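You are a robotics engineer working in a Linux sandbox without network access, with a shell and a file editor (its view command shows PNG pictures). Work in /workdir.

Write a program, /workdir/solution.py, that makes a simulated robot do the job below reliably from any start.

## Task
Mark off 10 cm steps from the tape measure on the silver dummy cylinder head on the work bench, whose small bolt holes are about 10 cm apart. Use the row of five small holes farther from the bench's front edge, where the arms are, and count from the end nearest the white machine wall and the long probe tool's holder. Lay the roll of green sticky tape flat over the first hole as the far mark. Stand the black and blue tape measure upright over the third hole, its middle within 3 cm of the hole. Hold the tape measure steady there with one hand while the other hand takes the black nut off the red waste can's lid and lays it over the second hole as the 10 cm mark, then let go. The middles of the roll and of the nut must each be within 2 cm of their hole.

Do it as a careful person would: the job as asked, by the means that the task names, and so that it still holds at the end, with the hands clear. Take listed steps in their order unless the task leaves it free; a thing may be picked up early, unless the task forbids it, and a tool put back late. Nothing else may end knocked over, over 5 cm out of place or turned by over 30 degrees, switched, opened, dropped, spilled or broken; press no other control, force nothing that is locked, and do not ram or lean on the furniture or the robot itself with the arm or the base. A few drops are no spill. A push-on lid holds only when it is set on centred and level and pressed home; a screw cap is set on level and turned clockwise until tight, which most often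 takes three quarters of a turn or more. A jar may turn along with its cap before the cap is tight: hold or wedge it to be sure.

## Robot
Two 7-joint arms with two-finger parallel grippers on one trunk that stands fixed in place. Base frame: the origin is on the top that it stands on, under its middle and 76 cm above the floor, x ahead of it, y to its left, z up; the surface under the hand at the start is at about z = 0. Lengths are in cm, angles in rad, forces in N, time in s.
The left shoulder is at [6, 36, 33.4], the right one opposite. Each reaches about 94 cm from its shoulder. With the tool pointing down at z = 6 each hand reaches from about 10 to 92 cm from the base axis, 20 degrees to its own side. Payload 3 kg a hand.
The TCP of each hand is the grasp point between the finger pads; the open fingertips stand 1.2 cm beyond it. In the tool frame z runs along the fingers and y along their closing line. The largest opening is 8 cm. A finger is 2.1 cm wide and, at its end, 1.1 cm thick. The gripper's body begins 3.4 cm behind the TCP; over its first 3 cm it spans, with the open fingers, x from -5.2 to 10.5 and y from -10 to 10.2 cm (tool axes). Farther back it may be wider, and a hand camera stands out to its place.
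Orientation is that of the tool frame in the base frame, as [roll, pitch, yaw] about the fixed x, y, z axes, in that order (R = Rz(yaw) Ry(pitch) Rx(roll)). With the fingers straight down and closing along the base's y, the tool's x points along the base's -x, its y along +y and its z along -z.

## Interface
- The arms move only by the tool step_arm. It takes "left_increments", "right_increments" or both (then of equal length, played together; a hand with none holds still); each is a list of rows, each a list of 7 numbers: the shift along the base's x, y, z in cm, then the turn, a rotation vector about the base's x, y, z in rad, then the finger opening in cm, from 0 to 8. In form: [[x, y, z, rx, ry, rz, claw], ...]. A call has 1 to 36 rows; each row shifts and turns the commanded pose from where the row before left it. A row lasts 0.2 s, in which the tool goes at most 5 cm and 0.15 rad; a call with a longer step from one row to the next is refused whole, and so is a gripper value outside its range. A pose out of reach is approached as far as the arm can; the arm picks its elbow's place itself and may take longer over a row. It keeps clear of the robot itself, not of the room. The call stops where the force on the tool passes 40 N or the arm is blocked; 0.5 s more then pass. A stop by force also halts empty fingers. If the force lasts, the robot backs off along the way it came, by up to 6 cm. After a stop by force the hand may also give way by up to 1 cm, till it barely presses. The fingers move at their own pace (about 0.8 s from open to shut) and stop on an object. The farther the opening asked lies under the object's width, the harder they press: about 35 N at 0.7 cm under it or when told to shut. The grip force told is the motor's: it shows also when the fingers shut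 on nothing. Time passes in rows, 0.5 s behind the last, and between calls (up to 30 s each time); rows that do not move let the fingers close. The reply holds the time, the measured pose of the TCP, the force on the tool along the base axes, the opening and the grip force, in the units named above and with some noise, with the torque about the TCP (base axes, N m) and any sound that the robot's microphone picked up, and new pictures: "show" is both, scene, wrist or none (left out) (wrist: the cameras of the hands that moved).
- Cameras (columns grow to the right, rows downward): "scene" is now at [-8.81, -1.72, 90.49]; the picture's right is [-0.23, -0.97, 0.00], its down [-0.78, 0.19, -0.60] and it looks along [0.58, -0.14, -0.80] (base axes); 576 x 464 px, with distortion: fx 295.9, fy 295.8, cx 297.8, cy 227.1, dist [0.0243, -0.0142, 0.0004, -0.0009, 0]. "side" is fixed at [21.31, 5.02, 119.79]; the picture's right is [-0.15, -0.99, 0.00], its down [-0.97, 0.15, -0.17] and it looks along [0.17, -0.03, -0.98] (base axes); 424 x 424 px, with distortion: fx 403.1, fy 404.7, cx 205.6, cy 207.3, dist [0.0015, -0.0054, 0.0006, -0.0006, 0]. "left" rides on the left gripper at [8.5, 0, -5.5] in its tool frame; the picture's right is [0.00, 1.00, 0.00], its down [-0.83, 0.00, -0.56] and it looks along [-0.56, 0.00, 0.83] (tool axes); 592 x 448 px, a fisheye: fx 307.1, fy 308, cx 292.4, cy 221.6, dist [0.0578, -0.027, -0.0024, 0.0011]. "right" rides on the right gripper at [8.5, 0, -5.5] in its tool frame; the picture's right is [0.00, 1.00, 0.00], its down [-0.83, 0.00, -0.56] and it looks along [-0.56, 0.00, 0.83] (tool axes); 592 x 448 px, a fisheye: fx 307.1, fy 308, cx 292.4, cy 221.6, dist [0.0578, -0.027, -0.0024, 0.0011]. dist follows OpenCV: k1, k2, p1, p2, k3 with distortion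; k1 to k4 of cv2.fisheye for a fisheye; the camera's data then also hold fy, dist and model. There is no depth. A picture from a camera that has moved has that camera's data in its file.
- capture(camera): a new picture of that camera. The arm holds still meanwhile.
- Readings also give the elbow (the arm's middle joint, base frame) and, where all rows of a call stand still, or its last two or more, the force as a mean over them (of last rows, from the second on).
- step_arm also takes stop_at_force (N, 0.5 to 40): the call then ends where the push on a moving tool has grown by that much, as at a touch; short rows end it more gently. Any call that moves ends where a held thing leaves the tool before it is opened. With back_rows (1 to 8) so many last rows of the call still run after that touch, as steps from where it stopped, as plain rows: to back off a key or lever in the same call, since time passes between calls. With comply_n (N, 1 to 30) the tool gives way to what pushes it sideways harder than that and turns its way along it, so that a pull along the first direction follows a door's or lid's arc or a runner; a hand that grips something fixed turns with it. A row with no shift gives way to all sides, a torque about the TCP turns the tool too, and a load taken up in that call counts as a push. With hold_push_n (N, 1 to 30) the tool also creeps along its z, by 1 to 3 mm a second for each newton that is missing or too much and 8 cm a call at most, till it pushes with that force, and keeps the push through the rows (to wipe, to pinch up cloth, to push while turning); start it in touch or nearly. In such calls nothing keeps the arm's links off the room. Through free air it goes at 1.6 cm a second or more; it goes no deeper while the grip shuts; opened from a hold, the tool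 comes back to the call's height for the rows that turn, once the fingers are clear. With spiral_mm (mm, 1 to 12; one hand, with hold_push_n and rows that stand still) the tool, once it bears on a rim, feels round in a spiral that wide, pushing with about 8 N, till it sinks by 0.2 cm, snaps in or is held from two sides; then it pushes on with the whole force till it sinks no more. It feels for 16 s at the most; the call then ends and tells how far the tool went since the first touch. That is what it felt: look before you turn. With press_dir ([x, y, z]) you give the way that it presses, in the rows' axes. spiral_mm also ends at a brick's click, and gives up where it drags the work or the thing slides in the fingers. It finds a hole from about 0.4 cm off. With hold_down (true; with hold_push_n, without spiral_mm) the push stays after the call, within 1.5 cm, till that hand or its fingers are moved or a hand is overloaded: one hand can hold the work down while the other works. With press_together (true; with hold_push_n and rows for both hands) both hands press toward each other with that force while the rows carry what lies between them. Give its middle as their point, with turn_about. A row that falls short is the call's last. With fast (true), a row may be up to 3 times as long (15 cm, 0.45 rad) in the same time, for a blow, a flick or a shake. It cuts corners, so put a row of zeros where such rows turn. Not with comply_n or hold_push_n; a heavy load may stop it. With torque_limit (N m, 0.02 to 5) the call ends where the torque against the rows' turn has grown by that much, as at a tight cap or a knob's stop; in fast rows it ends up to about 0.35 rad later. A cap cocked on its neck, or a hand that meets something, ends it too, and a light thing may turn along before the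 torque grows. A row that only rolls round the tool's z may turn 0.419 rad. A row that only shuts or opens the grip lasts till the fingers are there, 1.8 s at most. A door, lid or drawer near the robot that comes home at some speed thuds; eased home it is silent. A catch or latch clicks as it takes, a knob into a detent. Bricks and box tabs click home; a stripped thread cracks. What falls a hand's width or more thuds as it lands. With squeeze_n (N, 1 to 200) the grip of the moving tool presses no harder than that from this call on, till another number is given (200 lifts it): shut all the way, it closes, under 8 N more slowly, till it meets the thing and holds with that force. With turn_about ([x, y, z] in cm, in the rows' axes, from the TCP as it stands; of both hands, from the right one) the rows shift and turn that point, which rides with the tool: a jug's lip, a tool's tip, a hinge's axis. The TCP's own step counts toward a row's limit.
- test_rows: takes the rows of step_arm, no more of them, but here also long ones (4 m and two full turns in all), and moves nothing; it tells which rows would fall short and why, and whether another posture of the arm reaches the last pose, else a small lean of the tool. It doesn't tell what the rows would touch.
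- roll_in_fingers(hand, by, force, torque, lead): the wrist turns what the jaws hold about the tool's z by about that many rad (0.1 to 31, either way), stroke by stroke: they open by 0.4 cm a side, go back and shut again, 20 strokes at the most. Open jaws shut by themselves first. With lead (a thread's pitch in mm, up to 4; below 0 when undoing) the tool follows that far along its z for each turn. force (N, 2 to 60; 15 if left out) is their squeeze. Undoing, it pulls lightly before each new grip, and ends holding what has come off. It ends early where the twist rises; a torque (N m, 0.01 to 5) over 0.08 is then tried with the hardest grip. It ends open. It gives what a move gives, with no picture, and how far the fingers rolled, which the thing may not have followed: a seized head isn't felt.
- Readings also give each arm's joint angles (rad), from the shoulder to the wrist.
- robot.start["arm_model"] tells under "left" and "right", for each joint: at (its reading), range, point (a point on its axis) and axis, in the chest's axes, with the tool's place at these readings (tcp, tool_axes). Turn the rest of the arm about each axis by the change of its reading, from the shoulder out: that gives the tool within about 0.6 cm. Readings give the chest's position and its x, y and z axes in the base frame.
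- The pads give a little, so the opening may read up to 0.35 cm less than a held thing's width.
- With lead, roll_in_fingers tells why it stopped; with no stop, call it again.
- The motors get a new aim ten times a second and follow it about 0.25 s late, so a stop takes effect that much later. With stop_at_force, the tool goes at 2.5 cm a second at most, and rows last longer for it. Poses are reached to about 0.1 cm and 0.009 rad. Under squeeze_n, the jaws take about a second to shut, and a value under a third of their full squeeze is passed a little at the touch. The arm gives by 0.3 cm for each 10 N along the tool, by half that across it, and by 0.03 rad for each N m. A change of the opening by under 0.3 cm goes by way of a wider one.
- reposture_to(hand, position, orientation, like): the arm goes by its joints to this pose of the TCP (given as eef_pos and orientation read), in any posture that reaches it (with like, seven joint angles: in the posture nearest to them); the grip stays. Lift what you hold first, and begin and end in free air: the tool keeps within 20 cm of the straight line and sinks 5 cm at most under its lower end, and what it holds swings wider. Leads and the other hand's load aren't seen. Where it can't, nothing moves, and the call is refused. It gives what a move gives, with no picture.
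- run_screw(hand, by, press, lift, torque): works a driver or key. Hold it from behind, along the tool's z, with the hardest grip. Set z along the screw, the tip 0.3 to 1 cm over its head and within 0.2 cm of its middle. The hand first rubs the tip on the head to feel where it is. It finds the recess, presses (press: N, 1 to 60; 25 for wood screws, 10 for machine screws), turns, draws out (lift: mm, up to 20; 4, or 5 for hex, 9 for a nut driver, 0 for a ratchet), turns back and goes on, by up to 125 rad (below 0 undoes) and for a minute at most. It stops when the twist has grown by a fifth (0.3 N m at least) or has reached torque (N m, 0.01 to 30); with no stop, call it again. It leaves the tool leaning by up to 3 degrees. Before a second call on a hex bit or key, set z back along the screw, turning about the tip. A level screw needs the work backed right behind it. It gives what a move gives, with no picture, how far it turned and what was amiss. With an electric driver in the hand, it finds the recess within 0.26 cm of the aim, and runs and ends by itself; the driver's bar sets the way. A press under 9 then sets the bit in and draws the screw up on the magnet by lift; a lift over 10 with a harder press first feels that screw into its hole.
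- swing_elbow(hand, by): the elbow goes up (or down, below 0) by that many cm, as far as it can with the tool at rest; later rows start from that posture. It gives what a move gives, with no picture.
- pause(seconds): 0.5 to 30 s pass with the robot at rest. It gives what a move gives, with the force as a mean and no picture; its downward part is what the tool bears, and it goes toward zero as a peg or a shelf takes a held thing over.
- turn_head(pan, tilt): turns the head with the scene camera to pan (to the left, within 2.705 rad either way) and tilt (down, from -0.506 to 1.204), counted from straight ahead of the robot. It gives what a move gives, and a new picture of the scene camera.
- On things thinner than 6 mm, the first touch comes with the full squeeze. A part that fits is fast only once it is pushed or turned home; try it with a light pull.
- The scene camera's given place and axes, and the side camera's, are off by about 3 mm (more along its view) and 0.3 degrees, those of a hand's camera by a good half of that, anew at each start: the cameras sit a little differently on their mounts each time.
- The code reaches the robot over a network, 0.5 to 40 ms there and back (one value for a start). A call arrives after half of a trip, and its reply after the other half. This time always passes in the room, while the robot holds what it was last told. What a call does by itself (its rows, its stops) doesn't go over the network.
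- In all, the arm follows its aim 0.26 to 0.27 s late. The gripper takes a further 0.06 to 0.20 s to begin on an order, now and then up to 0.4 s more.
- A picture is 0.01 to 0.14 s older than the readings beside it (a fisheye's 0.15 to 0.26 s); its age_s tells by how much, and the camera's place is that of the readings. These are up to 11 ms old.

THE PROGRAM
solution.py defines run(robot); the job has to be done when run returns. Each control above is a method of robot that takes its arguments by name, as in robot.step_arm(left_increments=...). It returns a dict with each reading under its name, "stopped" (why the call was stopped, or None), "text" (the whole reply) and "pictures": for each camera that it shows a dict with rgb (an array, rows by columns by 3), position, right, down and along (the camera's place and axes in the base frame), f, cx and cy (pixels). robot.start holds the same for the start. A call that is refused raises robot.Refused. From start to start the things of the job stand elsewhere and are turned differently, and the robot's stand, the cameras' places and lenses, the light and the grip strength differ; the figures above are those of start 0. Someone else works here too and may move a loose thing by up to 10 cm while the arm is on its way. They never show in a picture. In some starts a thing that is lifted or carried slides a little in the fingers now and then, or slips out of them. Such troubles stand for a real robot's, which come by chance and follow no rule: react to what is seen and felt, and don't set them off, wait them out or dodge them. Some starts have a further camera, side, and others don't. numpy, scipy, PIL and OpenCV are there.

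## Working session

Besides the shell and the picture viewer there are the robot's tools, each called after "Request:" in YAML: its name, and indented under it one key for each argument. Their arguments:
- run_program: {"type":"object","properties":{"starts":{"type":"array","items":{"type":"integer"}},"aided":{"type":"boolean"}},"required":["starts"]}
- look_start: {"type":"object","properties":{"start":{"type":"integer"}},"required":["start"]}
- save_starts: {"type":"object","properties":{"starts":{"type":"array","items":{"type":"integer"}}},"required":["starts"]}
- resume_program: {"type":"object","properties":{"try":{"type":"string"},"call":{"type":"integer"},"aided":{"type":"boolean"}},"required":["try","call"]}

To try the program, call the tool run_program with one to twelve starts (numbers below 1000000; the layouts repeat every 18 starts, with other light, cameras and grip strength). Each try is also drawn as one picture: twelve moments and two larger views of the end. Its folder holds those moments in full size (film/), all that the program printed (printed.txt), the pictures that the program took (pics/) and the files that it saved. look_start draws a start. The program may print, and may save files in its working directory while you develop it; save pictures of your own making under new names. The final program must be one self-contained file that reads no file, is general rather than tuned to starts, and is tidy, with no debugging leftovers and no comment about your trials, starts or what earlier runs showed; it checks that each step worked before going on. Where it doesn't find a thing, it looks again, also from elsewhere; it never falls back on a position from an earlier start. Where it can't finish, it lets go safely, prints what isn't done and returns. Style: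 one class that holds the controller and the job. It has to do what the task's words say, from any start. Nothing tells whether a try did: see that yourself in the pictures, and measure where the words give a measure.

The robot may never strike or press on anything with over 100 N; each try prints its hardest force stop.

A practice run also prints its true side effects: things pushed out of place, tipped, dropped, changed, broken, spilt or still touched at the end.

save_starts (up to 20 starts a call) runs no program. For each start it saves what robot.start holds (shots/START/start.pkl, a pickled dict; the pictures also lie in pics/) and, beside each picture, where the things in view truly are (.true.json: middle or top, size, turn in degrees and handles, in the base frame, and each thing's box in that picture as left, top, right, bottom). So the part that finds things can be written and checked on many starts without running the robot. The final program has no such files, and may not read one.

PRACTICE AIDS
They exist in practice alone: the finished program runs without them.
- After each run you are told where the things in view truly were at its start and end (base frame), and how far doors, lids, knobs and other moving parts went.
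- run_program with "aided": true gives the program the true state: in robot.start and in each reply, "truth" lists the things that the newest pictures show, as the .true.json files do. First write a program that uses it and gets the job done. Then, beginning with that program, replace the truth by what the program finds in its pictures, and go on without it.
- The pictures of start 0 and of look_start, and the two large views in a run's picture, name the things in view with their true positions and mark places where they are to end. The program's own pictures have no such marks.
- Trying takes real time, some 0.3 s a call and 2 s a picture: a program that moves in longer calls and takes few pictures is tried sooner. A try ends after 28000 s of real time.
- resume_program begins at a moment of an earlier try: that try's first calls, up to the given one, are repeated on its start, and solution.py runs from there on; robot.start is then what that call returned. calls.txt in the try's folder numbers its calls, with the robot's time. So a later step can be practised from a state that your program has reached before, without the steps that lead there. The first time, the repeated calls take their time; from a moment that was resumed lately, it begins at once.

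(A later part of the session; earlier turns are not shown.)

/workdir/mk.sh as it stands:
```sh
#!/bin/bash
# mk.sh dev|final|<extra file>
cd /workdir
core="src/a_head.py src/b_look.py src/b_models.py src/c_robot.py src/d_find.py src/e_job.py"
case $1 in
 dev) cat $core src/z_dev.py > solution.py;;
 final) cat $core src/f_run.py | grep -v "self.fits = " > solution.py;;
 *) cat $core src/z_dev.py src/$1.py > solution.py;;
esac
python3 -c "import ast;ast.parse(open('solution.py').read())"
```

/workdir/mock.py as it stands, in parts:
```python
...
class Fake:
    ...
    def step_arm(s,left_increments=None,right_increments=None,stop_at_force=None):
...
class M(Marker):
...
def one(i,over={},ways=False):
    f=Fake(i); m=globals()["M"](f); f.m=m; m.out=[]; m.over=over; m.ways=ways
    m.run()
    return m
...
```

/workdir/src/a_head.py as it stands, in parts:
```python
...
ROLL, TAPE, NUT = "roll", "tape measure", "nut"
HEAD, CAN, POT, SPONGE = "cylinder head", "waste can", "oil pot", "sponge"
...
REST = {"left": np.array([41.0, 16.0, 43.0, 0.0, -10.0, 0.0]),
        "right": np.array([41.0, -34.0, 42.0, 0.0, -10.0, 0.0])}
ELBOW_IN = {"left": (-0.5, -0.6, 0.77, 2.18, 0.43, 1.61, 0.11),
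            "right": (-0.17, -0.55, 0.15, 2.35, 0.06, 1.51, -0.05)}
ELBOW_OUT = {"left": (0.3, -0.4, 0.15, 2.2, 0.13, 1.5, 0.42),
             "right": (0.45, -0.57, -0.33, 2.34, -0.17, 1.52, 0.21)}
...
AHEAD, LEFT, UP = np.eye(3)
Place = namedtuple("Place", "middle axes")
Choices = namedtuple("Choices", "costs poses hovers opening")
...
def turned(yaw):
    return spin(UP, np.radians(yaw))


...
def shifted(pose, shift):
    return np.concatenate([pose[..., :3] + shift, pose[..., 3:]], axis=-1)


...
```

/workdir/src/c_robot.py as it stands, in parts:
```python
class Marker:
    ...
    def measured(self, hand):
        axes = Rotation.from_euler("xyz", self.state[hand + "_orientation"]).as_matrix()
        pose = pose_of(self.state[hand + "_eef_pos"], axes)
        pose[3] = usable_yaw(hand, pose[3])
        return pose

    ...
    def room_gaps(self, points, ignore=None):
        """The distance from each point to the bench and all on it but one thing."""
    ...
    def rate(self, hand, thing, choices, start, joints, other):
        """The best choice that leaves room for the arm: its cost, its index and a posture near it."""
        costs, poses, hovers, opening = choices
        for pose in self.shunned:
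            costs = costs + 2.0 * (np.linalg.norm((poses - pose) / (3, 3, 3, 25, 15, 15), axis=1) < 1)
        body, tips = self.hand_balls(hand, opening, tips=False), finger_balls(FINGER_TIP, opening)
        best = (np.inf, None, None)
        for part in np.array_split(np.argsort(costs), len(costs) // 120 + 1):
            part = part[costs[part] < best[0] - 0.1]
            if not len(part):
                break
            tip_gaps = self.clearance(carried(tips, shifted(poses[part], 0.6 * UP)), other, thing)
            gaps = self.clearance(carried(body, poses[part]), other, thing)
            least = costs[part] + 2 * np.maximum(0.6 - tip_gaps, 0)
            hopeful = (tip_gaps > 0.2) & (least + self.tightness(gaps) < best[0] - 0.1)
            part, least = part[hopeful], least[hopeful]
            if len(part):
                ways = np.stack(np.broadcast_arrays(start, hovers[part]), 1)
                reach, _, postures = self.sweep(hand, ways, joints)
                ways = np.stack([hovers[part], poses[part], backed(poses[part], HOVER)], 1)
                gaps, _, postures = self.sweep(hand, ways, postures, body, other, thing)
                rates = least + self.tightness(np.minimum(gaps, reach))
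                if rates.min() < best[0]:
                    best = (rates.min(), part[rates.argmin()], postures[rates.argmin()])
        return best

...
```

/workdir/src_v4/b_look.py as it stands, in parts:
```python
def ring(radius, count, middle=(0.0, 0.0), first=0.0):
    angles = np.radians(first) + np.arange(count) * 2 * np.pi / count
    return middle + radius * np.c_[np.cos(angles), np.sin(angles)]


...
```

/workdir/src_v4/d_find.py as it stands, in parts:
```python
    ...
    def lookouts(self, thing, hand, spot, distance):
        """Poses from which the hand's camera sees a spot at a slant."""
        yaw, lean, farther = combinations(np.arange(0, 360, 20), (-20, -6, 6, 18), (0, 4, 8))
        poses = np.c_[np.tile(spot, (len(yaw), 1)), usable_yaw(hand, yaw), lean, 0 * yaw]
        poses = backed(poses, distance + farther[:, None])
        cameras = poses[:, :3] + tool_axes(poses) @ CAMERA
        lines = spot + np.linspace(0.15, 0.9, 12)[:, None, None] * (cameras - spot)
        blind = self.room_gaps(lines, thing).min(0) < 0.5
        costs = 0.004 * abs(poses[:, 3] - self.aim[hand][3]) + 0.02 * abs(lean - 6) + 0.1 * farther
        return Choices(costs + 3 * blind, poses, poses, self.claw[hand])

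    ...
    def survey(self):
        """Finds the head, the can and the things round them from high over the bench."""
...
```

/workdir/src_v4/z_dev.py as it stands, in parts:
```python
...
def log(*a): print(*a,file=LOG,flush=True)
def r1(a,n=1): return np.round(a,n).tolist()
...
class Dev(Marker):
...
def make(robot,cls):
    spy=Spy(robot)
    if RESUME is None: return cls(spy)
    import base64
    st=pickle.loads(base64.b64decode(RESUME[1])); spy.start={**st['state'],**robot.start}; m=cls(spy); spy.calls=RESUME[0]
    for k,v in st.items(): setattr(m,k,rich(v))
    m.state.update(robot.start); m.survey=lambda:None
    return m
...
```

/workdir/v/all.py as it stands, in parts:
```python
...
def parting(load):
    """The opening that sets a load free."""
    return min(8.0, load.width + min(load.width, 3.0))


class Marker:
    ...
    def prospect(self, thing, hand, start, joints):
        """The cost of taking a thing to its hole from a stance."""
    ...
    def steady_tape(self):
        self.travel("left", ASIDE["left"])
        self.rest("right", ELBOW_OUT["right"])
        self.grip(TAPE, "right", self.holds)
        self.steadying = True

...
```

```bash
cd /workdir && cat >> src/a_head.py <<'E'


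def plain_ways(start, goal, sideways):
    """Ways of six poses: the straight one, and those that rise, cross and come down or in from a side."""
    yield np.linspace(start, goal, 6)
    lowest = max(start[2], goal[2])
    for height in (lowest, lowest + 4, max(lowest + 8, 35)):
        first = shifted(start, (height - start[2]) * UP)
        gates = [(height - goal[2]) * UP, *(np.c_[ring(12.0, 8), np.ones(8)] if sideways else ())]
        for gate, turned_by in product(gates, ((0, 0), (0.33, 0.67), (1, 1))):
            way = np.array([start, *np.linspace(first, shifted(goal, gate), 4), goal])
            way[2:4, 2] = way[[1, 4], 2]
            way[2:4, 3:] = start[3:] + np.outer(turned_by, goal[3:] - start[3:])
            yield way
E
head -5 src/b_look.py; export OMP_NUM_THREADS=1; (python3 mock.py 0 1 2 > m1.txt 2>&1 & python3 mock.py 3 7 11 > m2.txt 2>&1; wait); cat m1.txt m2.txt | grep -v ^Done
```

```text
def ring(radius, count, middle=(0.0, 0.0), first=0.0):
    angles = np.radians(first) + np.arange(count) * 2 * np.pi / count
    return middle + radius * np.c_[np.cos(angles), np.sin(angles)]
0 r4s | roll r6.1[85, 0, 0] 2.8/1.5 1s ->[0, 0, 0] [[46, 14, 4], [47, 9, 7], [49, 7, 10], [47, -1, 17], [43, -3, 18], [38, -11, 15]] top18 1.5/3.1 17s r3s | tape r3.2[90, 0, 0] 2.3/0.8 1s ->[90, 0, 0] [[56, -16, 7], [59, -14, 11], [57, -17, 13], [53, -25, 18], [41, -30, 19], [38, -30, 19]] top19 0.8/2.5 18s [out] | tape r3.2[90, 18, 0] 4.3/2.6 1s r2s | nut l1.6[-53, 4, 0] 2.3/1.9 1s z27.51 ->[-90, 4, 0] [[46, 32, 30], [45, 29, 35], [45, 14, 31], [48, -8, 17], [49, -14, 18], [38, -21, 15]] top35 1.5/1.6 17s T70 least 0.8
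1 r7s | roll r6.1[-1, 15, 0] 2.9/0.4 2s ->[0, 15, 0] [[59, -1, 4], [52, 0, 10], [51, -2, 14], [49, -3, 17], [44, -6, 19], [37, -11, 16]] top19 -0.3/3.0 14s r4s | tape r3.2[90, 0, 0] 2.7/3.9 1s ->[90, 0, 0] [[59, -19, 7], [56, -23, 14], [51, -26, 16], [47, -28, 18], [42, -30, 19], [38, -30, 19]] top19 2.5/2.5 15s [out] | tape r3.2[90, 18, 0] 4.3/2.6 0s r2s | nut l1.6[-65, 4, 0] 4.2/1.9 1s z27.63 ->[-90, 4, 0] [[48, 29, 30], [46, 26, 34], [46, 15, 35], [50, -11, 21], [48, -21, 16], [38, -21, 15]] top35 1.6/1.6 17s T66 least 0.4
2 r6s | roll r6.1[5, 20, 0] 3.3/1.2 1s ->[0, 20, 0] [[58, 21, 4], [51, 18, 9], [47, 13, 14], [47, 10, 13], [42, 7, 18], [38, -1, 16]] top18 0.3/2.6 15s r11s | tape r3.2[-90, 0, 0] 2.9/4.7 1s ->[90, 0, 0] [[60, -29, 7], [61, -23, 8], [58, -22, 11], [52, -21, 17], [46, -22, 18], [38, -20, 19]] top19 2.4/4.8 20s [out] | tape r3.2[90, 18, 0] 3.9/2.9 0s r2s | nut l1.6[-53, 4, 0] 2.3/1.9 1s z27.51 ->[-90, 4, 0] [[46, 42, 30], [46, 38, 34], [47, 28, 33], [49, 6, 16], [50, -10, 17], [38, -11, 15]] top34 2.5/1.6 18s T80 least 1.2
3 r6s | roll r6.1[-14, 0, 0] 1.0/1.0 15s ->[0, 0, 0] [[56, 20, 4], [52, 10, 11], [51, 7, 14], [50, 4, 16], [46, 2, 18], [38, -6, 15]] top18 1.0/3.1 17s r3s | tape r3.2[90, 0, 0] 2.5/2.2 1s ->[90, 0, 0] [[55, -19, 7], [56, -21, 14], [51, -22, 17], [48, -23, 19], [40, -25, 19], [38, -26, 19]] top19 1.7/3.4 14s [out] | tape r3.2[90, 18, 0] 3.9/2.5 0s r2s | nut l1.6[-65, 4, 0] 2.7/1.9 1s z27.63 ->[-90, 4, 0] [[48, 35, 30], [47, 33, 34], [49, 20, 32], [50, 1, 18], [49, -15, 17], [38, -16, 15]] top34 2.3/1.6 19s T82 least 1.0
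7 r5s | roll r6.1[231, 0, 0] 1.8/1.8 17s ->[0, 0, 0] [[48, 16, 4], [51, 13, 8], [49, 7, 13], [49, 5, 15], [49, -10, 18], [38, -6, 15]] top18 1.5/3.1 23s r14s | tape r3.2[-90, 0, 0] 5.2/4.6 1s ->[90, 0, 0] [[59, -31, 7], [58, -31, 8], [65, -26, 7], [60, -27, 11], [45, -26, 19], [38, -26, 19]] top19 2.5/3.7 22s [out] | tape r3.2[90, 18, 0] 3.9/2.5 1s r2s | nut l1.6[-65, 4, 0] 3.4/1.9 1s z27.63 ->[-90, 4, 0] [[48, 35, 30], [47, 32, 33], [49, 20, 33], [50, 0, 17], [48, -11, 18], [38, -16, 15]] top33 2.3/1.6 17s T107 least 1.8
11 r3s | roll r6.1[42, 0, 0] 1.3/1.3 1s ->[0, 0, 0] [[53, 6, 4], [51, 8, 12], [51, 7, 13], [50, 4, 14], [47, 0, 18], [38, -6, 15]] top18 1.3/3.1 14s r12s | tape r3.2[-90, 0, 0] 4.6/1.5 1s ->[90, 0, 0] [[56, -38, 7], [56, -38, 19], [54, -34, 19], [52, -30, 20], [50, -26, 20], [38, -26, 19]] top20 1.5/3.4 23s [out] | tape r3.2[90, 18, 0] 3.9/2.5 0s r2s | nut l1.6[-65, 4, 0] 4.9/1.9 1s z27.63 ->[-90, 4, 0] [[48, 33, 30], [48, 33, 34], [49, 17, 34], [49, 1, 16], [50, -16, 16], [38, -16, 15]] top34 2.5/1.6 17s T78 least 1.3
```

```bash
cd /workdir && python3 - <<'E'
p='src/c_robot.py'; s=open(p).read()
s=s.replace('''        costs, poses, hovers, opening = choices
        for pose''','''        costs, poses, hovers, opening = choices
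        costs = costs + 0.003 * abs(poses[:, 3] - start[3])
        for pose''')
open(p,'w').write(s)
p='src/d_find.py'; s=open(p).read()
s=s.replace('''        costs = 0.004 * abs(poses[:, 3] - self.aim[hand][3]) + 0.02 * abs(lean - 6) + 0.1 * farther
        return Choices(costs + 3 * blind, poses, poses, self.claw[hand])''','''        return Choices(0.02 * abs(lean - 6) + 0.1 * farther + 3 * blind, poses, poses, self.claw[hand])''')
open(p,'w').write(s)
E
cat > nutmap.py <<'E'
import sys
from mock import *
i=int(sys.argv[1]); part=int(sys.argv[2])
f=Fake(i); m=M(f); f.m=m; m.out=[]; m.over={NUT:Place(np.array([50,0,0.4]),np.eye(3))}
m.survey(); m.steady_tape(); h=m.head.middle[1]; print('hole1',h,'can',m.can-(0,h),'pot',m.seen[POT].middle-(0,h,0))
xs=np.arange(43,58,1.5)
if part==0: print('   v ',' '.join('%4.1f'%x for x in xs))
for v in list(np.arange(36,-16,-3.0))[part*9:part*9+9]:
    row=[]
    for x in xs:
        p=np.array([x,h+v,0.4]); m.seen.pop(NUT,None)
        while m.room_gaps(p)<0.39 and p[2]<30: p[2]+=0.05
        m.seen[NUT]=Place(p,turned(10))
        c=np.inf
        for post in (ELBOW_IN['left'],ELBOW_OUT['left']):
            c=min(c,m.prospect(NUT,'left',REST['left'],np.array(post)))
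            if c<6: break
        row.append('%4.1f'%c if np.isfinite(c) else '  - ')
    print('%5.0f'%v,' '.join(row),flush=True)
E
export OMP_NUM_THREADS=1; (timeout 570 python3 nutmap.py 5 0 > m1.txt 2>&1 & timeout 570 python3 nutmap.py 5 1 > m2.txt 2>&1; wait); cat m1.txt m2.txt
```

```text
hole1 -6.399999999999999 can [47.  40.7] pot [40. 12.  3.]
   v  43.0 44.5 46.0 47.5 49.0 50.5 52.0 53.5 55.0 56.5
   36  7.6  9.3  9.1  9.5  5.4  4.7  3.7  2.5   -    - 
   33  3.2  3.6  3.0  3.0  2.9  2.7  3.6   -    -    - 
   30   -    -    -    -    -  10.1   -    -    -    - 
   27  5.7  5.3  5.2  5.4  5.3  5.1  5.7   -    -    - 
   24  7.1  5.4  5.4  5.0  4.2  3.6  3.9  6.3  8.2  9.0
   21  5.7  5.4  7.9  8.3  4.6  3.8  3.9  4.5  4.5  5.0
   18  9.9  8.9  7.8  6.1  4.0  5.4  4.2  5.4  4.1  4.2
   15  4.1  7.9  6.6  5.0  4.1  4.5  7.1  4.8  5.9  5.4
   12  6.2   -   6.7  5.6  4.5  4.4  5.1  4.5  4.5  4.3
hole1 -6.399999999999999 can [47.  40.7] pot [40. 12.  3.]
    9  4.1   -    -   6.3  7.1  4.4  6.3  4.9  3.4  3.0
    6   -    -    -    -    -    -    -   5.4  4.2  4.4
    3  3.0  2.8   -   9.0  5.8  4.3  4.4  4.8  6.9  3.8
    0  3.0  2.8   -   9.0  6.4  4.6  3.8  4.9  3.8  3.8
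   -3  3.2  2.9   -   8.7  6.5  4.7  3.9  4.9  3.9  3.8
   -6  3.0  2.9   -   8.6  6.9  4.8  3.9  5.0  5.0  3.9
   -9  3.1   -  11.5  8.6  5.9  4.9  4.1  4.9  3.5  2.8
  -12  4.4   -  10.4  7.9  9.1  5.4  5.9  4.9  3.5  3.1
  -15  8.6   -    -    -   9.9 10.0  9.1   -   6.1  8.3
```

```bash
cd /workdir && cat > fallen.py <<'E'
import sys
from mock import *
def P(x,v,z,yaw,tip=(0,0,0)): return Place(np.array([x,v,z],float),turned(yaw)@Rotation.from_rotvec(tip,degrees=True).as_matrix())
cases=[
 {ROLL:P(45.9,4.3,3.1,103,(90,0,0))},
 {ROLL:P(51.7,2.0,2.0,100,(158,0,0))},
 {ROLL:P(50,-5,2.65,0)},
 {ROLL:P(42,-3,13.4,0,(0,-20,0))},
 {ROLL:P(60,-3,3.1,10,(90,0,0))},
 {TAPE:P(53.6,-22.3,2.7,-94,(112,0,0))},
 {TAPE:P(45.8,-17.1,4.2,-87,(29,0,0))},
 {TAPE:P(57,-17.1,1.7,-87,(90,0,0))},
 {TAPE:P(40,-19,13.1,-87,(-90,0,0))},
 {TAPE:P(50,-13.7,4.9,-90)},
 {NUT:P(41,-6,11.8,-90)},
 {NUT:P(37.8,0,11.8,-90)},
]
for k in map(int,sys.argv[1:]):
    t0=time.time(); m=one(5,over=cases[k],ways=False); print(k,{a:b.middle.tolist() for a,b in cases[k].items()},*m.out,'T%.0f'%(time.time()-t0),flush=True)
E
export OMP_NUM_THREADS=1; (timeout 570 python3 fallen.py 0 1 2 3 4 10 11 > m1.txt 2>&1 & timeout 570 python3 fallen.py 5 6 7 8 9 > m2.txt 2>&1; wait); cat m1.txt m2.txt | grep -v ^Done
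```

```text
Trying again: there is no room for a hand at the roll.
Giving up: trouble.
Not done: the roll isn't seen over hole 1.
Not done: the tape measure isn't seen over hole 3.
Not done: the nut isn't seen over hole 2.
0 {'roll': [45.9, 4.3, 3.1]} T3
1 {'roll': [51.7, 2.0, 2.0]} r4s | roll r6.1[190, 0, 0] 2.6/1.5 1s ->[190, 22, 0]  top18 0.8/2.2 20s T28
2 {'roll': [50.0, -5.0, 2.65]} r7s | roll r6.1[180, 0, 0] 3.9/0.6 2s ->[0, 0, 0]  top18 0.6/3.1 23s T34
3 {'roll': [42.0, -3.0, 13.4]} r3s | roll r6.1[0, 0, 0] 7.0/2.8 1s ->[0, -20, 0]  top16 2.0/2.4 11s T16
4 {'roll': [60.0, -3.0, 3.1]} [out] r5s | roll r6.1[-80, 10, 0] 1.6/0.7 1s ->[-110, -50, 0]  top19 -0.6/1.7 16s T23
10 {'nut': [41.0, -6.0, 11.8]} [out] | tape r3.2[90, 18, 0] 3.9/2.5 0s r1s | nut l1.6[-150, 4, 0] 2.7/0.9 1s z12.67 ->[-90, 4, 0]  top17 1.4/1.0 10s T15
Trying again: there is no room for a hand at the nut.
Giving up: trouble.
Not done: the nut isn't seen over hole 2.
11 {'nut': [37.8, 0.0, 11.8]} [out] | tape r3.2[90, 18, 0] 3.9/2.5 1s T2
5 {'tape measure': [53.6, -22.3, 2.7]} r12s | tape r7.0[-4, -15, 0] 5.2/2.1 1s ->[0, -37, 0]  top17 0.9/3.0 21s r7s | tape l7.0[0, 30, 0] 5.4/1.4 1s ->[-180, -60, 0]  top18 2.4/1.6 21s T65
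6 {'tape measure': [45.8, -17.1, 4.2]} r4s | tape r7.0[3, -30, 0] 5.4/1.0 1s ->[0, -59, 0]  top17 -0.1/2.2 15s T22
   unreachable [ 34.42 -25.8   18.97]
Trying again: the right hand has no clear way.
Giving up: trouble.
Not done: the tape measure isn't seen over hole 3.
Not done: the nut isn't seen over hole 2.
7 {'tape measure': [57.0, -17.1, 1.7]} r7s | tape r7.0[183, -30, 0] 2.1/1.8 1s ->[185, -30, 0]  top17 1.7/3.2 16s T46
8 {'tape measure': [40.0, -19.0, 13.1]} r5s | tape r7.0[3, -55, 0] 5.0/2.3 1s ->[180, 35, 0]  top18 2.4/4.8 18s T25
9 {'tape measure': [50.0, -13.7, 4.9]} r4s | tape r7.0[0, -25, 0] 5.1/2.3 1s ->[0, -25, 0]  top18 2.4/5.2 13s T18
```

```bash
cd /workdir && cat > src/z_fumble.py <<'E'


class Fumble(Dev):
    todo=None; left=None
    def move(s,hand,*way,pace=3.5):
        if s.todo is None:
            s.todo={ROLL:1,TAPE:1,NUT:1}; s.rng=np.random.default_rng(int(abs(s.robot.start['left_eef_pos'][0]*s.robot.start['right_eef_pos'][1])*1000))
        if hand in s.held and len(way)>2 and s.todo[s.held[hand].thing]:
            s.todo[s.held[hand].thing]-=1
            s.left=np.linalg.norm(np.diff(np.array(way)[:,:3],axis=0),axis=1).sum()*s.rng.uniform(0.15,0.9)
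        Dev.move(s,hand,*way,pace=pace)
    def play(s,hand,poses,**k):
        if s.left is None: return Dev.play(s,hand,poses,**k)
        d=np.cumsum(np.linalg.norm(np.diff(np.array([s.aim[hand],*poses])[:,:3],axis=0),axis=1)); n=int(np.searchsorted(d,s.left)); s.left=None
        first=max(0,n-25)
        if first: Dev.play(s,hand,poses[:first])
        rows=s.rows(hand,poses[first:n+4])
        for r in rows[n-first:]: r[6]=parting(s.held[hand])
        s.state.update(s.robot.step_arm(**{hand+'_increments':rows})); s.aim[hand]=s.measured(hand)
        log('FUMBLE',s.held[hand].thing,r1(poses[n][:4]))
        return Dev.play(s,hand,[s.aim[hand]]*6)
def run(robot):
    m=make(robot,Fumble); m.run()
    print('END t',m.state['t'],'cpu %.0f'%time.process_time(),'hole1',m.head and r1(m.head.middle))
E
./mk.sh z_fumble
```

```text
(no output)
```

Request:
run_program:
  starts: [22,23,24,25,26,27]
  aided: true

```text
start 22: the program ran to its end; ended at 686 s after 186 calls; force stops 0; side effects: lid nut was dropped, not set down; tape measure was dropped, not set down; picture: runs/014_start22/film.png
truly, at the start (base frame, cm): insulating tape middle [58.9, 10.0, 1.0], turned 79.0 degrees; dummy head on the bench middle [33.0, -21.7, 8.3], turned -90.0 degrees; tape measure middle [59.4, -12.9, 3.3], turned -90.0 degrees; black nut middle [48.1, 39.6, 26.4], turned -65.0 degrees; waste can lid middle [47.0, 40.9, 27.5], turned to -0.0 degrees (shut 0.0, open 98.0); probe tool zero button middle [21.8, 15.3, 25.6], slid to -0.0 (shut 0.0, open 0.4); probe tool slide switch middle [21.8, 19.7, 25.6], slid to 0.0 (shut 0.0, open 1.2); multi-probe tool middle [23.1, 28.5, 21.4], turned -90.0 degrees; red waste can middle [47.0, 41.4, 13.7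], turned -90.0 degrees; right seat foot middle [22.0, 14.1, 13.0], slid to -0.0 (shut 0.0, open 0.3); steel oil pot middle [40.0, 12.2, 3.0], turned -90.0 degrees
truly, at the end (base frame, cm): insulating tape middle [37.7, -1.5, 12.4], turned 91.0 degrees; dummy head on the bench middle [33.0, -21.7, 8.3], turned -90.0 degrees; tape measure middle [39.0, -20.8, 14.7], turned -85.0 degrees; black nut middle [37.5, -11.0, 11.8], turned 7.0 degrees; probe tool zero button middle [21.8, 15.3, 25.6], slid to -0.0 (shut 0.0, open 0.4); probe tool slide switch middle [21.8, 19.7, 25.6], slid to 0.0 (shut 0.0, open 1.2); waste can lid middle [47.0, 40.9, 27.5], turned to -0.0 degrees (shut 0.0, open 98.0); multi-probe tool middle [23.1, 28.5, 21.4], turned -90.0 degrees; head bolt middle [40.0, -51.8, 7.7], turned 2.0 degrees; head bolt middle [35.0, -51.8, 7.7], turned -21.0 degrees; head bolt middle [30.0, -51.8, 7.7], turned -44.0 degrees; fourth probe middle [22.0, 18.9, 8.5], slid to -0.0 (shut 0.0, open 1.4); fifth probe middle [22.0, 9.3, 8.5], slid to -0.0 (shut 0.0, open 1.4); red waste can middle [47.0, 41.4, 13.7], turned -90.0 degrees; steel oil pot middle [40.0, 12.2, 3.0], turned -90.0 degrees; head bolt middle [25.0, -51.8, 7.7], turned -67.0 degrees
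truly, parts that move: waste can lid turns from 0 (shut) to 98 (open) degrees: -0 at the start, -0 to -0 on the way, -0 at the end; probe tool zero button slides from 0 (shut) to 4 (open) mm: -0 at the start, -0 to -0 on the way, -0 at the end; probe tool slide switch slides from 0 (shut) to 12 (open) mm: 0 at the start, 0 to 0 on the way, 0 at the end; right seat foot slides from 0 (shut) to 3 (open) mm: -0 at the start, -0 to -0 on the way, -0 at the end; fourth probe slides from 0 (shut) to 14 (open) mm: -0 at the start, -0 to -0 on the way, -0 at the end; fifth probe slides from 0 (shut) to 14 (open) mm: -0 at the start, -0 to -0 on the way, -0 at the end; third probe slides from 0 (shut) to 14 (open) mm: -0 at the start, -0 to -0 on the way, -0 at the end; left seat foot slides from 0 (shut) to 3 (open) mm: -0 at the start, -0 to -0 on the way, -0 at the end
Trying again: the roll slipped out of the right hand.
Trying again: the roll slipped out of the right hand.
Trying again: the roll slipped out of the right hand.
Trying again: the tape measure slipped out of the right hand.
Trying again: the nut slipped out of the left hand.
Done: the roll, the nut and the tape measure mark the first three holes.
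END t 685.6 cpu 344 hole1 [37.6, -1.6, 11.4]

start 23: the program ran to its end; ended at 350 s after 106 calls; force stops 0; side effects: insulating tape was dropped, not set down; picture: runs/014_start23/film.png
truly, at the start (base frame, cm): insulating tape middle [49.9, 15.2, 1.0], turned 120.0 degrees; dummy head on the bench middle [33.0, -26.7, 8.3], turned -90.0 degrees; tape measure middle [60.5, -13.4, 3.3], turned -90.0 degrees; black nut middle [48.1, 33.0, 26.4], turned -65.0 degrees; waste can lid middle [47.0, 34.3, 27.5], turned to -0.0 degrees (shut 0.0, open 98.0); red waste can middle [47.0, 34.8, 13.7], turned -90.0 degrees; probe tool slide switch middle [21.8, 14.7, 25.6], slid to 0.0 (shut 0.0, open 1.2); probe tool zero button middle [21.8, 10.3, 25.6], slid to -0.0 (shut 0.0, open 0.4); multi-probe tool middle [23.1, 23.5, 21.4], turned -90.0 degrees; right seat foot middle [22.0, 9.1, 13.0], slid to -0.0 (shut 0.0, open 0.3); left seat foot middle [22.0, 37.9, 13.0], slid to -0.0 (shut 0.0, open 0.3); sponge middle [35.0, 15.6, 1.6]
truly, at the end (base frame, cm): insulating tape middle [46.7, -0.6, 1.0], turned 83.0 degrees; dummy head on the bench middle [33.0, -26.7, 8.3], turned -90.0 degrees; tape measure middle [60.5, -13.4, 3.3], turned -90.0 degrees; black nut middle [48.1, 33.0, 26.4], turned -65.0 degrees; waste can lid middle [47.0, 34.3, 27.5], turned to -0.0 degrees (shut 0.0, open 98.0); probe tool slide switch middle [21.8, 14.7, 25.6], slid to 0.0 (shut 0.0, open 1.2); multi-probe tool middle [23.1, 23.5, 21.4], turned -90.0 degrees; probe tool zero button middle [21.8, 10.3, 25.6], slid to -0.0 (shut 0.0, open 0.4); head bolt middle [40.0, -56.8, 7.7], turned 2.0 degrees; head bolt middle [35.0, -56.8, 7.7],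 turned -21.0 degrees; head bolt middle [30.0, -56.8, 7.7], turned -44.0 degrees; setting bar middle [50.0, -26.4, 0.8], turned -89.0 degrees; head bolt middle [25.0, -56.8, 7.7], turned -67.0 degrees; red waste can middle [47.0, 34.8, 13.7], turned -90.0 degrees
truly, parts that move: waste can lid turns from 0 (shut) to 98 (open) degrees: -0 at the start, -0 to -0 on the way, -0 at the end; probe tool slide switch slides from 0 (shut) to 12 (open) mm: 0 at the start, 0 to 0 on the way, 0 at the end; probe tool zero button slides from 0 (shut) to 4 (open) mm: -0 at the start, -0 to -0 on the way, -0 at the end; right seat foot slides from 0 (shut) to 3 (open) mm: -0 at the start, -0 to -0 on the way, -0 at the end; left seat foot slides from 0 (shut) to 3 (open) mm: -0 at the start, -0 to -0 on the way, -0 at the end; fourth probe slides from 0 (shut) to 14 (open) mm: -0 at the start, -0 to -0 on the way, -0 at the end; third probe slides from 0 (shut) to 14 (open) mm: -0 at the start, -0 to -0 on the way, -0 at the end; fifth probe slides from 0 (shut) to 14 (open) mm: -0 at the start, -0 to -0 on the way, -0 at the end
Trying again: the roll slipped out of the right hand.
Trying again: there is no room for a hand at the roll.
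Trying again: there is no room for a hand at the roll.
Trying again: there is no room for a hand at the roll.
Trying again: there is no room for a hand at the roll.
Trying again: there is no room for a hand at the roll.
Trying again: there is no room for a hand at the roll.
Trying again: there is no room for a hand at the roll.
Trying again: there is no room for a hand at the roll.
Trying again: there is no room for a hand at the roll.
Trying again: there is no room for a hand at the roll.
Trying again: there is no room for a hand at the roll.
Trying again: there is no room for a hand at the roll.
Trying again: there is no room for a hand at the roll.
Trying again: there is no room for a hand at the roll.
Trying again: there is no room for a hand at the roll.
Trying again: there is no room for a hand at the roll.
Trying again: there is no room for a hand at the roll.
Trying again: there is no room for a hand at the roll.
Trying again: there is no room for a hand at the roll.
Giving up: too many tries have failed.
Not done: the roll isn't seen over hole 1.
Not done: the tape measure isn't seen over hole 3.
Not done: the nut isn't seen over hole 2.
END t 349.6 cpu 182 hole1 [37.6, -6.2, 11.4]

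start 24: the program ran to its end; ended at 790 s after 225 calls; force stops 0; side effects: lid nut was dropped, not set down; picture: runs/014_start24/film.png
truly, at the start (base frame, cm): insulating tape middle [54.0, 7.7, 1.0], turned 48.0 degrees; dummy head on the bench middle [33.0, -26.7, 8.3], turned -90.0 degrees; tape measure middle [59.8, -11.1, 3.3], turned -90.0 degrees; black nut middle [48.1, 32.0, 26.4], turned -65.0 degrees; waste can lid middle [47.0, 33.3, 27.5], turned to -0.0 degrees (shut 0.0, open 98.0); probe tool slide switch middle [21.8, 14.7, 25.6], slid to 0.0 (shut 0.0, open 1.2); probe tool zero button middle [21.8, 10.3, 25.6], slid to -0.0 (shut 0.0, open 0.4); multi-probe tool middle [23.1, 23.5, 21.4], turned -90.0 degrees; setting bar middle [50.0, -27.4, 0.8], turned -89.0 degrees; red waste can middle [47.0, 33.8, 13.7], turned -90.0 degrees; right seat foot middle [22.0, 9.1, 13.0], slid to -0.0 (shut 0.0, open 0.3); head bolt middle [40.0, -56.8, 7.7], turned 2.0 degrees
truly, at the end (base frame, cm): insulating tape middle [37.5, -6.9, 12.4], turned 24.0 degrees; dummy head on the bench middle [33.0, -26.7, 8.3], turned -90.0 degrees; tape measure middle [38.4, -26.0, 14.7], turned 93.0 degrees; black nut middle [50.7, -11.3, 2.0], turned -51.0 degrees; waste can lid middle [47.0, 33.3, 27.5], turned to -0.0 degrees (shut 0.0, open 98.0); probe tool slide switch middle [21.8, 14.7, 25.6], slid to 0.0 (shut 0.0, open 1.2); probe tool zero button middle [21.8, 10.3, 25.6], slid to -0.0 (shut 0.0, open 0.4); multi-probe tool middle [23.1, 23.5, 21.4], turned -90.0 degrees; red waste can middle [47.0, 33.8, 13.7], turned -90.0 degrees; fourth probe middle [22.0, 13.9, 8.5], slid to -0.0 (shut 0.0, open 1.4); third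 probe middle [22.0, 23.5, 8.5], slid to -0.0 (shut 0.0, open 1.4); head bolt middle [40.0, -56.8, 7.7], turned 2.0 degrees; head bolt middle [35.0, -56.8, 7.7], turned -21.0 degrees; fifth probe middle [22.0, 4.3, 8.5], slid to -0.0 (shut 0.0, open 1.4); sponge middle [35.0, 14.6, 1.6]; head bolt middle [30.0, -56.8, 7.7], turned -44.0 degrees
truly, parts that move: waste can lid turns from 0 (shut) to 98 (open) degrees: -0 at the start, -0 to -0 on the way, -0 at the end; probe tool slide switch slides from 0 (shut) to 12 (open) mm: 0 at the start, 0 to 0 on the way, 0 at the end; probe tool zero button slides from 0 (shut) to 4 (open) mm: -0 at the start, -0 to -0 on the way, -0 at the end; right seat foot slides from 0 (shut) to 3 (open) mm: -0 at the start, -0 to -0 on the way, -0 at the end; fourth probe slides from 0 (shut) to 14 (open) mm: -0 at the start, -0 to -0 on the way, -0 at the end; third probe slides from 0 (shut) to 14 (open) mm: -0 at the start, -0 to -0 on the way, -0 at the end; fifth probe slides from 0 (shut) to 14 (open) mm: -0 at the start, -0 to -0 on the way, -0 at the end; left seat foot slides from 0 (shut) to 3 (open) mm: -0 at the start, -0 to -0 on the way, -0 at the end
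Trying again: the roll slipped out of the right hand.
Trying again: the tape measure slipped out of the right hand.
Trying again: the nut slipped out of the left hand.
Trying again: the nut slipped out of the left hand.
Trying again: there is no room for a hand at the nut.
Trying again: there is no room for a hand at the nut.
Trying again: there is no room for a hand at the nut.
Trying again: there is no room for a hand at the nut.
Trying again: there is no room for a hand at the nut.
Trying again: there is no room for a hand at the nut.
Trying again: there is no room for a hand at the nut.
Trying again: there is no room for a hand at the nut.
Trying again: there is no room for a hand at the nut.
Trying again: there is no room for a hand at the nut.
Trying again: there is no room for a hand at the nut.
Trying again: there is no room for a hand at the nut.
Trying again: there is no room for a hand at the nut.
Trying again: there is no room for a hand at the nut.
Trying again: there is no room for a hand at the nut.
Giving up: too many tries have failed.
Not done: the nut isn't seen over hole 2.
END t 790.4 cpu 368 hole1 [37.7, -6.9, 11.4]

start 25: the program ran to its end; ended at 548 s after 146 calls; force stops 0; side effects: lid nut was dropped, not set down; insulating tape was dropped, not set down; picture: runs/014_start25/film.png
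truly, at the start (base frame, cm): insulating tape middle [47.8, 16.3, 1.0], turned -79.0 degrees; dummy head on the bench middle [33.0, -26.7, 8.3], turned -90.0 degrees; tape measure middle [58.9, -31.1, 3.3], turned -90.0 degrees; black nut middle [48.1, 34.3, 26.4], turned -65.0 degrees; waste can lid middle [47.0, 35.6, 27.5], turned to -0.0 degrees (shut 0.0, open 98.0); probe tool slide switch middle [21.8, 14.7, 25.6], slid to 0.0 (shut 0.0, open 1.2); probe tool zero button middle [21.8, 10.3, 25.6], slid to -0.0 (shut 0.0, open 0.4); multi-probe tool middle [23.1, 23.5, 21.4], turned -90.0 degrees; head bolt middle [40.0, -56.8, 7.7], turned 2.0 degrees; red waste can middle [47.0, 36.1, 13.7], turned -90.0 degrees; setting bar middle [50.0, -25.0, 0.8], turned -89.0 degrees; head bolt middle [35.0, -56.8, 7.7], turned -21.0 degrees; right seat foot middle [22.0, 9.1, 13.0], slid to -0.0 (shut 0.0, open 0.3)
truly, at the end (base frame, cm): insulating tape middle [37.8, -6.4, 12.4], turned -120.0 degrees; dummy head on the bench middle [33.0, -26.7, 8.3], turned -90.0 degrees; tape measure middle [37.7, -25.4, 14.7], turned -90.0 degrees; black nut middle [37.6, -15.9, 11.8], turned 150.0 degrees; waste can lid middle [47.0, 35.6, 27.5], turned to -0.0 degrees (shut 0.0, open 98.0); probe tool slide switch middle [21.8, 14.7, 25.6], slid to 0.0 (shut 0.0, open 1.2); probe tool zero button middle [21.8, 10.3, 25.6], slid to -0.0 (shut 0.0, open 0.4); multi-probe tool middle [23.1, 23.5, 21.4], turned -90.0 degrees; red waste can middle [47.0, 36.1, 13.7], turned -90.0 degrees; fourth probe middle [22.0, 13.9, 8.5], slid to -0.0 (shut 0.0, open 1.4); third probe middle [22.0, 23.5, 8.5], slid to -0.0 (shut 0.0, open 1.4); head bolt middle [40.0, -56.8, 7.7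], turned 2.0 degrees; head bolt middle [35.0, -56.8, 7.7], turned -21.0 degrees; fifth probe middle [22.0, 4.3, 8.5], slid to -0.0 (shut 0.0, open 1.4); steel oil pot middle [40.0, 7.0, 3.0], turned -90.0 degrees; head bolt middle [30.0, -56.8, 7.7], turned -44.0 degrees
truly, parts that move: waste can lid turns from 0 (shut) to 98 (open) degrees: -0 at the start, -0 to -0 on the way, -0 at the end; probe tool slide switch slides from 0 (shut) to 12 (open) mm: 0 at the start, 0 to 0 on the way, 0 at the end; probe tool zero button slides from 0 (shut) to 4 (open) mm: -0 at the start, -0 to -0 on the way, -0 at the end; right seat foot slides from 0 (shut) to 3 (open) mm: -0 at the start, -0 to -0 on the way, -0 at the end; fourth probe slides from 0 (shut) to 14 (open) mm: -0 at the start, -0 to -0 on the way, -0 at the end; third probe slides from 0 (shut) to 14 (open) mm: -0 at the start, -0 to -0 on the way, -0 at the end; fifth probe slides from 0 (shut) to 14 (open) mm: -0 at the start, -0 to -0 on the way, -0 at the end; left seat foot slides from 0 (shut) to 3 (open) mm: -0 at the start, -0 to -0 on the way, -0 at the end
Trying again: the roll slipped out of the right hand.
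Trying again: the tape measure slipped out of the right hand.
Trying again: the nut slipped out of the left hand.
Done: the roll, the nut and the tape measure mark the first three holes.
END t 548.3 cpu 278 hole1 [37.7, -6.5, 11.4]

start 26: the program ran to its end; ended at 859 s after 244 calls; force stops 0; side effects: lid nut was dropped, not set down; picture: runs/014_start26/film.png
truly, at the start (base frame, cm): insulating tape middle [59.8, 5.1, 1.0], turned -94.0 degrees; dummy head on the bench middle [33.0, -26.7, 8.3], turned -90.0 degrees; tape measure middle [58.4, -37.2, 3.3], turned -90.0 degrees; black nut middle [48.1, 34.8, 26.4], turned -65.0 degrees; waste can lid middle [47.0, 36.1, 27.5], turned to -0.0 degrees (shut 0.0, open 98.0); probe tool zero button middle [21.8, 10.3, 25.6], slid to -0.0 (shut 0.0, open 0.4); probe tool slide switch middle [21.8, 14.7, 25.6], slid to 0.0 (shut 0.0, open 1.2); multi-probe tool middle [23.1, 23.5, 21.4], turned -90.0 degrees; right seat foot middle [22.0, 9.1, 13.0], slid to -0.0 (shut 0.0, open 0.3); red waste can middle [47.0, 36.6, 13.7], turned -90.0 degrees; head bolt middle [40.0, -56.8, 7.7], turned 2.0 degrees; silver nut middle [57.0, -47.6, 0.8], turned -90.0 degrees; silver nut middle [60.6, -47.9, 0.8], turned -33.0 degrees; blue parts tray middle [59.0, -51.6, 2.0], turned -88.0 degrees; silver nut middle [57.0, -51.4, 0.8], turned -71.0 degrees; silver nut middle [60.6, -51.7, 0.8], turned -14.0 degrees
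truly, at the end (base frame, cm): insulating tape middle [37.6, -6.9, 12.4], turned -107.0 degrees; dummy head on the bench middle [33.0, -26.7, 8.3], turned -90.0 degrees; tape measure middle [38.1, -26.2, 14.7], turned -89.0 degrees; black nut middle [46.8, 24.8, 0.4], turned -24.0 degrees; waste can lid middle [47.0, 36.1, 27.5], turned to -0.0 degrees (shut 0.0, open 98.0); probe tool slide switch middle [21.8, 14.7, 25.6], slid to 0.0 (shut 0.0, open 1.2); probe tool zero button middle [21.8, 10.3, 25.6], slid to -0.0 (shut 0.0, open 0.4); multi-probe tool middle [23.1, 23.5, 21.4], turned -90.0 degrees; red waste can middle [47.0, 36.6, 13.7], turned -90.0 degrees; fourth probe middle [22.0, 13.9, 8.5], slid to -0.0 (shut 0.0, open 1.4); head bolt middle [40.0, -56.8, 7.7], turned 2.0 degrees; third probe middle [22.0, 23.5, 8.5], slid to -0.0 (shut 0.0, open 1.4); head bolt middle [35.0, -56.8, 7.7], turned -21.0 degrees; fifth probe middle [22.0, 4.3, 8.5], slid to -0.0 (shut 0.0, open 1.4); head bolt middle [30.0, -56.8, 7.7], turned -44.0 degrees; steel oil pot middle [40.0, 7.4, 3.0], turned -90.0 degrees
truly, parts that move: waste can lid turns from 0 (shut) to 98 (open) degrees: -0 at the start, -0 to -0 on the way, -0 at the end; probe tool zero button slides from 0 (shut) to 4 (open) mm: -0 at the start, -0 to -0 on the way, -0 at the end; probe tool slide switch slides from 0 (shut) to 12 (open) mm: 0 at the start, 0 to 0 on the way, 0 at the end; right seat foot slides from 0 (shut) to 3 (open) mm: -0 at the start, -0 to -0 on the way, -0 at the end; fourth probe slides from 0 (shut) to 14 (open) mm: -0 at the start, -0 to -0 on the way, -0 at the end; third probe slides from 0 (shut) to 14 (open) mm: -0 at the start, -0 to -0 on the way, -0 at the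 end; fifth probe slides from 0 (shut) to 14 (open) mm: -0 at the start, -0 to -0 on the way, -0 at the end; left seat foot slides from 0 (shut) to 3 (open) mm: -0 at the start, -0 to -0 on the way, -0 at the end
Trying again: the roll slipped out of the right hand.
Trying again: the tape measure slipped out of the right hand.
Trying again: the nut slipped out of the left hand.
Trying again: there is no room for a hand at the nut.
Trying again: the nut is no longer where it was.
Trying again: the left hand has no room at the nut.
Trying again: there is no room for a hand at the nut.
Trying again: the left hand has no room at the nut.
Trying again: there is no room for a hand at the nut.
Trying again: the left hand has no room at the nut.
Trying again: there is no room for a hand at the nut.
Trying again: the left hand has no room at the nut.
Trying again: there is no room for a hand at the nut.
Trying again: the left hand has no room at the nut.
Trying again: there is no room for a hand at the nut.
Trying again: the left hand has no room at the nut.
Trying again: there is no room for a hand at the nut.
Trying again: there is no room for a hand at the nut.
Trying again: there is no room for a hand at the nut.
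Trying again: there is no room for a hand at the nut.
Trying again: there is no room for a hand at the nut.
Trying again: there is no room for a hand at the nut.
Giving up: too many tries have failed.
Not done: the nut isn't seen over hole 2.
END t 858.8 cpu 434 hole1 [37.9, -6.9, 11.4]

start 27: the program ran to its end; ended at 652 s after 177 calls; force stops 0; side effects: tape measure was dropped, not set down; lid nut was dropped, not set down; insulating tape was dropped, not set down; picture: runs/014_start27/film.png
truly, at the start (base frame, cm): insulating tape middle [52.6, 10.0, 1.0], turned 68.0 degrees; dummy head on the bench middle [33.0, -26.7, 8.3], turned -90.0 degrees; tape measure middle [60.1, -38.0, 3.3], turned -90.0 degrees; black nut middle [48.1, 33.5, 26.4], turned -65.0 degrees; waste can lid middle [47.0, 34.8, 27.5], turned to -0.0 degrees (shut 0.0, open 98.0); probe tool zero button middle [21.8, 10.3, 25.6], slid to -0.0 (shut 0.0, open 0.4); probe tool slide switch middle [21.8, 14.7, 25.6], slid to 0.0 (shut 0.0, open 1.2); steel oil pot middle [40.0, 6.1, 3.0], turned -90.0 degrees; head bolt middle [40.0, -56.8, 7.7], turned 2.0 degrees; multi-probe tool middle [23.1, 23.5, 21.4], turned -90.0 degrees; red waste can middle [47.0, 35.3, 13.7], turned -90.0 degrees; head bolt middle [35.0, -56.8, 7.7], turned -21.0 degrees; setting bar middle [50.0, -25.9, 0.8], turned -89.0 degrees
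truly, at the end (base frame, cm): insulating tape middle [37.5, -6.3, 12.4], turned 38.0 degrees; dummy head on the bench middle [33.0, -26.7, 8.3], turned -90.0 degrees; tape measure middle [37.7, -25.7, 14.7], turned -88.0 degrees; black nut middle [37.9, -16.2, 11.8], turned 69.0 degrees; waste can lid middle [47.0, 34.8, 27.5], turned to -0.0 degrees (shut 0.0, open 98.0); probe tool slide switch middle [21.8, 14.7, 25.6], slid to 0.0 (shut 0.0, open 1.2); probe tool zero button middle [21.8, 10.3, 25.6], slid to -0.0 (shut 0.0, open 0.4); multi-probe tool middle [23.1, 23.5, 21.4], turned -90.0 degrees; red waste can middle [47.0, 35.3, 13.7], turned -90.0 degrees; fourth probe middle [22.0, 13.9, 8.5], slid to -0.0 (shut 0.0, open 1.4); third probe middle [22.0, 23.5, 8.5], slid to -0.0 (shut 0.0, open 1.4); head bolt middle [40.0, -56.8, 7.7], turned 2.0 degrees; head bolt middle [35.0, -56.8, 7.7], turned -21.0 degrees; fifth probe middle [22.0, 4.3, 8.5], slid to -0.0 (shut 0.0, open 1.4); head bolt middle [30.0, -56.8, 7.7], turned -44.0 degrees; sponge middle [35.0, 16.1, 1.6]
truly, parts that move: waste can lid turns from 0 (shut) to 98 (open) degrees: -0 at the start, -0 to -0 on the way, -0 at the end; probe tool zero button slides from 0 (shut) to 4 (open) mm: -0 at the start, -0 to -0 on the way, -0 at the end; probe tool slide switch slides from 0 (shut) to 12 (open) mm: 0 at the start, 0 to 0 on the way, 0 at the end; fourth probe slides from 0 (shut) to 14 (open) mm: -0 at the start, -0 to -0 on the way, -0 at the end; third probe slides from 0 (shut) to 14 (open) mm: -0 at the start, -0 to -0 on the way, -0 at the end; fifth probe slides from 0 (shut) to 14 (open) mm: -0 at the start, -0 to -0 on the way, -0 at the end; second probe slides from 0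 (shut) to 14 (open) mm: -0 at the start, -0 to -0 on the way, -0 at the end; right seat foot slides from 0 (shut) to 3 (open) mm: -0 at the start, -0 to -0 on the way, -0 at the end
Trying again: the roll slipped out of the right hand.
Trying again: the tape measure slipped out of the right hand.
Trying again: the nut slipped out of the left hand.
Trying again: the left hand has no room at the nut.
Trying again: there is no room for a hand at the nut.
Trying again: the left hand has no room at the nut.
Trying again: there is no room for a hand at the nut.
Done: the roll, the nut and the tape measure mark the first three holes.
END t 651.7 cpu 327 hole1 [37.9, -6.5, 11.4]
```

```bash
cd /workdir && for i in 22 23 24 25 26 27; do echo == $i; grep -A4 -E "FUMBLE|left the tool" runs/014_start$i/log.txt | grep -E "FUMBLE|left the tool" | cut -c1-90;  grep -v "^  t" runs/014_start$i/log.txt | grep -A3 "slipped" | grep find | cut -c1-150; done
```

```text
== 22
FUMBLE roll [50.8, 13.1, 8.7, -7.2]
  t163.6 right [50.14, 9.64, 13.86, -10.04, -10.31, 0.2] w0.0 F[0.1, -0.8, 1.1] M[-0.02, -
  t216.0 right [51.16, 7.81, 13.35, -0.11, -9.68, 0.09] w0.0 F[-0.4, -0.2, 1.0] M[0.02, -0
FUMBLE tape measure [44.9, -20.1, 18.7, 91.2]
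FUMBLE nut [49.5, 9.2, 20.2, -83.2]
 find#7 roll 0.96/0.46 [50.8, 13.66, 0.9] yaw -3 tilt 0 | err [-0.1, -0.14, -0.1] yaw 98.0 tilt 0
 find#10 roll 0.95/0.42 [49.7, 12.32, 0.9] yaw -4 tilt 0 | err [-0.1, -0.08, -0.1] yaw 97.0 tilt 0
 find#13 roll 0.96/0.26 [50.84, 8.67, 0.9] yaw -11 tilt 0 | err [-0.06, -0.13, -0.1] yaw 115.0 tilt 0
 find#19 tape measure 0.59/0.25 [45.93, -19.91, 3.37] yaw -103 tilt 0 | err [0.23, -0.21, 0.07] yaw -95.0 tilt 1
 find#27 nut 0.82/0.34 [49.55, 8.57, 0.38] yaw 37 tilt 0 | err [-0.15, -0.23, -0.02] yaw -83.0 tilt 0
== 23
FUMBLE roll [46.8, -1.7, 17.8, 32.2]
 find#5 roll 0.88/0.14 [46.74, -0.35, 0.9] yaw 0 tilt 0 | err [0.04, 0.25, -0.1] yaw 83.0 tilt 0
== 24
FUMBLE roll [50.3, 3.5, 12.9, -8.9]
FUMBLE tape measure [52.4, -19.9, 16.0, 91.1]
FUMBLE nut [49.2, -10.0, 16.6, -88.0]
  t619.1 left [51.29, -12.44, 13.0, -161.3, 23.09, 0.19] w0.0 F[-0.8, -1.0, -0.2] M[0.02, 
 find#5 roll 0.96/0.49 [50.87, 2.17, 0.9] yaw -13 tilt 0 | err [-0.03, -0.33, -0.1] yaw 61.0 tilt 0
 find#11 tape measure NOT 0.35/0.28 [59.74, -19.88, 1.85] yaw -5 tilt 90 | err [0.34, -0.28, 0.25] yaw -86.0 tilt 90
 find#24 nut 0.74/0.25 [48.94, -10.28, 1.96] yaw 34 tilt 0 | err [-0.06, 0.02, -0.04] yaw -87.0 tilt 0
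 find#27 nut 0.90/0.31 [50.32, -11.36, 1.44] yaw 10 tilt 0 | err [-0.38, -0.06, -0.56] yaw -51.0 tilt 0
== 25
FUMBLE roll [47.8, 11.2, 12.4, 68.5]
FUMBLE tape measure [57.1, -29.1, 10.5, -91.7]
FUMBLE nut [48.9, 7.8, 24.6, -79.2]
 find#5 roll 0.94/0.58 [47.75, 11.46, 0.9] yaw -4 tilt 0 | err [0.15, 0.06, -0.1] yaw -95.0 tilt 0
 find#11 tape measure 0.79/0.28 [57.02, -29.06, 3.7] yaw -89 tilt 9 | err [-0.08, 0.24, 0.4] yaw -92.0 tilt 1
 find#19 nut 0.74/0.38 [48.89, 8.41, 0.38] yaw 41 tilt 0 | err [-0.01, -0.09, -0.02] yaw -80.0 tilt 0
== 26
FUMBLE roll [52.0, 4.4, 10.5, 2.6]
FUMBLE tape measure [53.3, -29.9, 14.9, 92.9]
FUMBLE nut [48.3, 24.7, 33.3, -68.7]
 find#5 roll 0.95/0.49 [52.19, 3.88, 0.9] yaw -7 tilt 0 | err [0.09, -0.32, -0.1] yaw -94.0 tilt 0
 find#11 tape measure 0.91/0.28 [54.45, -30.26, 3.37] yaw -86 tilt 0 | err [0.25, 0.24, 0.07] yaw -86.0 tilt 1
 find#19 nut 0.70/0.22 [46.72, 24.9, 0.38] yaw -25 tilt 0 | err [-0.08, 0.1, -0.02] yaw -24.0 tilt 0
== 27
FUMBLE roll [49.6, 3.8, 16.0, -12.4]
FUMBLE tape measure [44.6, -27.4, 18.6, 89.4]
FUMBLE nut [48.8, -8.7, 17.5, -80.2]
 find#5 roll 0.94/0.26 [49.48, 3.71, 0.9] yaw -7 tilt 0 | err [0.08, 0.01, -0.1] yaw 76.0 tilt 0
 find#11 tape measure 0.54/0.28 [45.48, -27.84, 3.37] yaw -91 tilt 0 | err [0.28, -0.04, 0.07] yaw -89.0 tilt 1
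 find#19 nut 0.83/0.29 [49.09, -8.25, 2.37] yaw 41 tilt 0 | err [0.19, 0.15, 0.37] yaw -80.0 tilt 0
```

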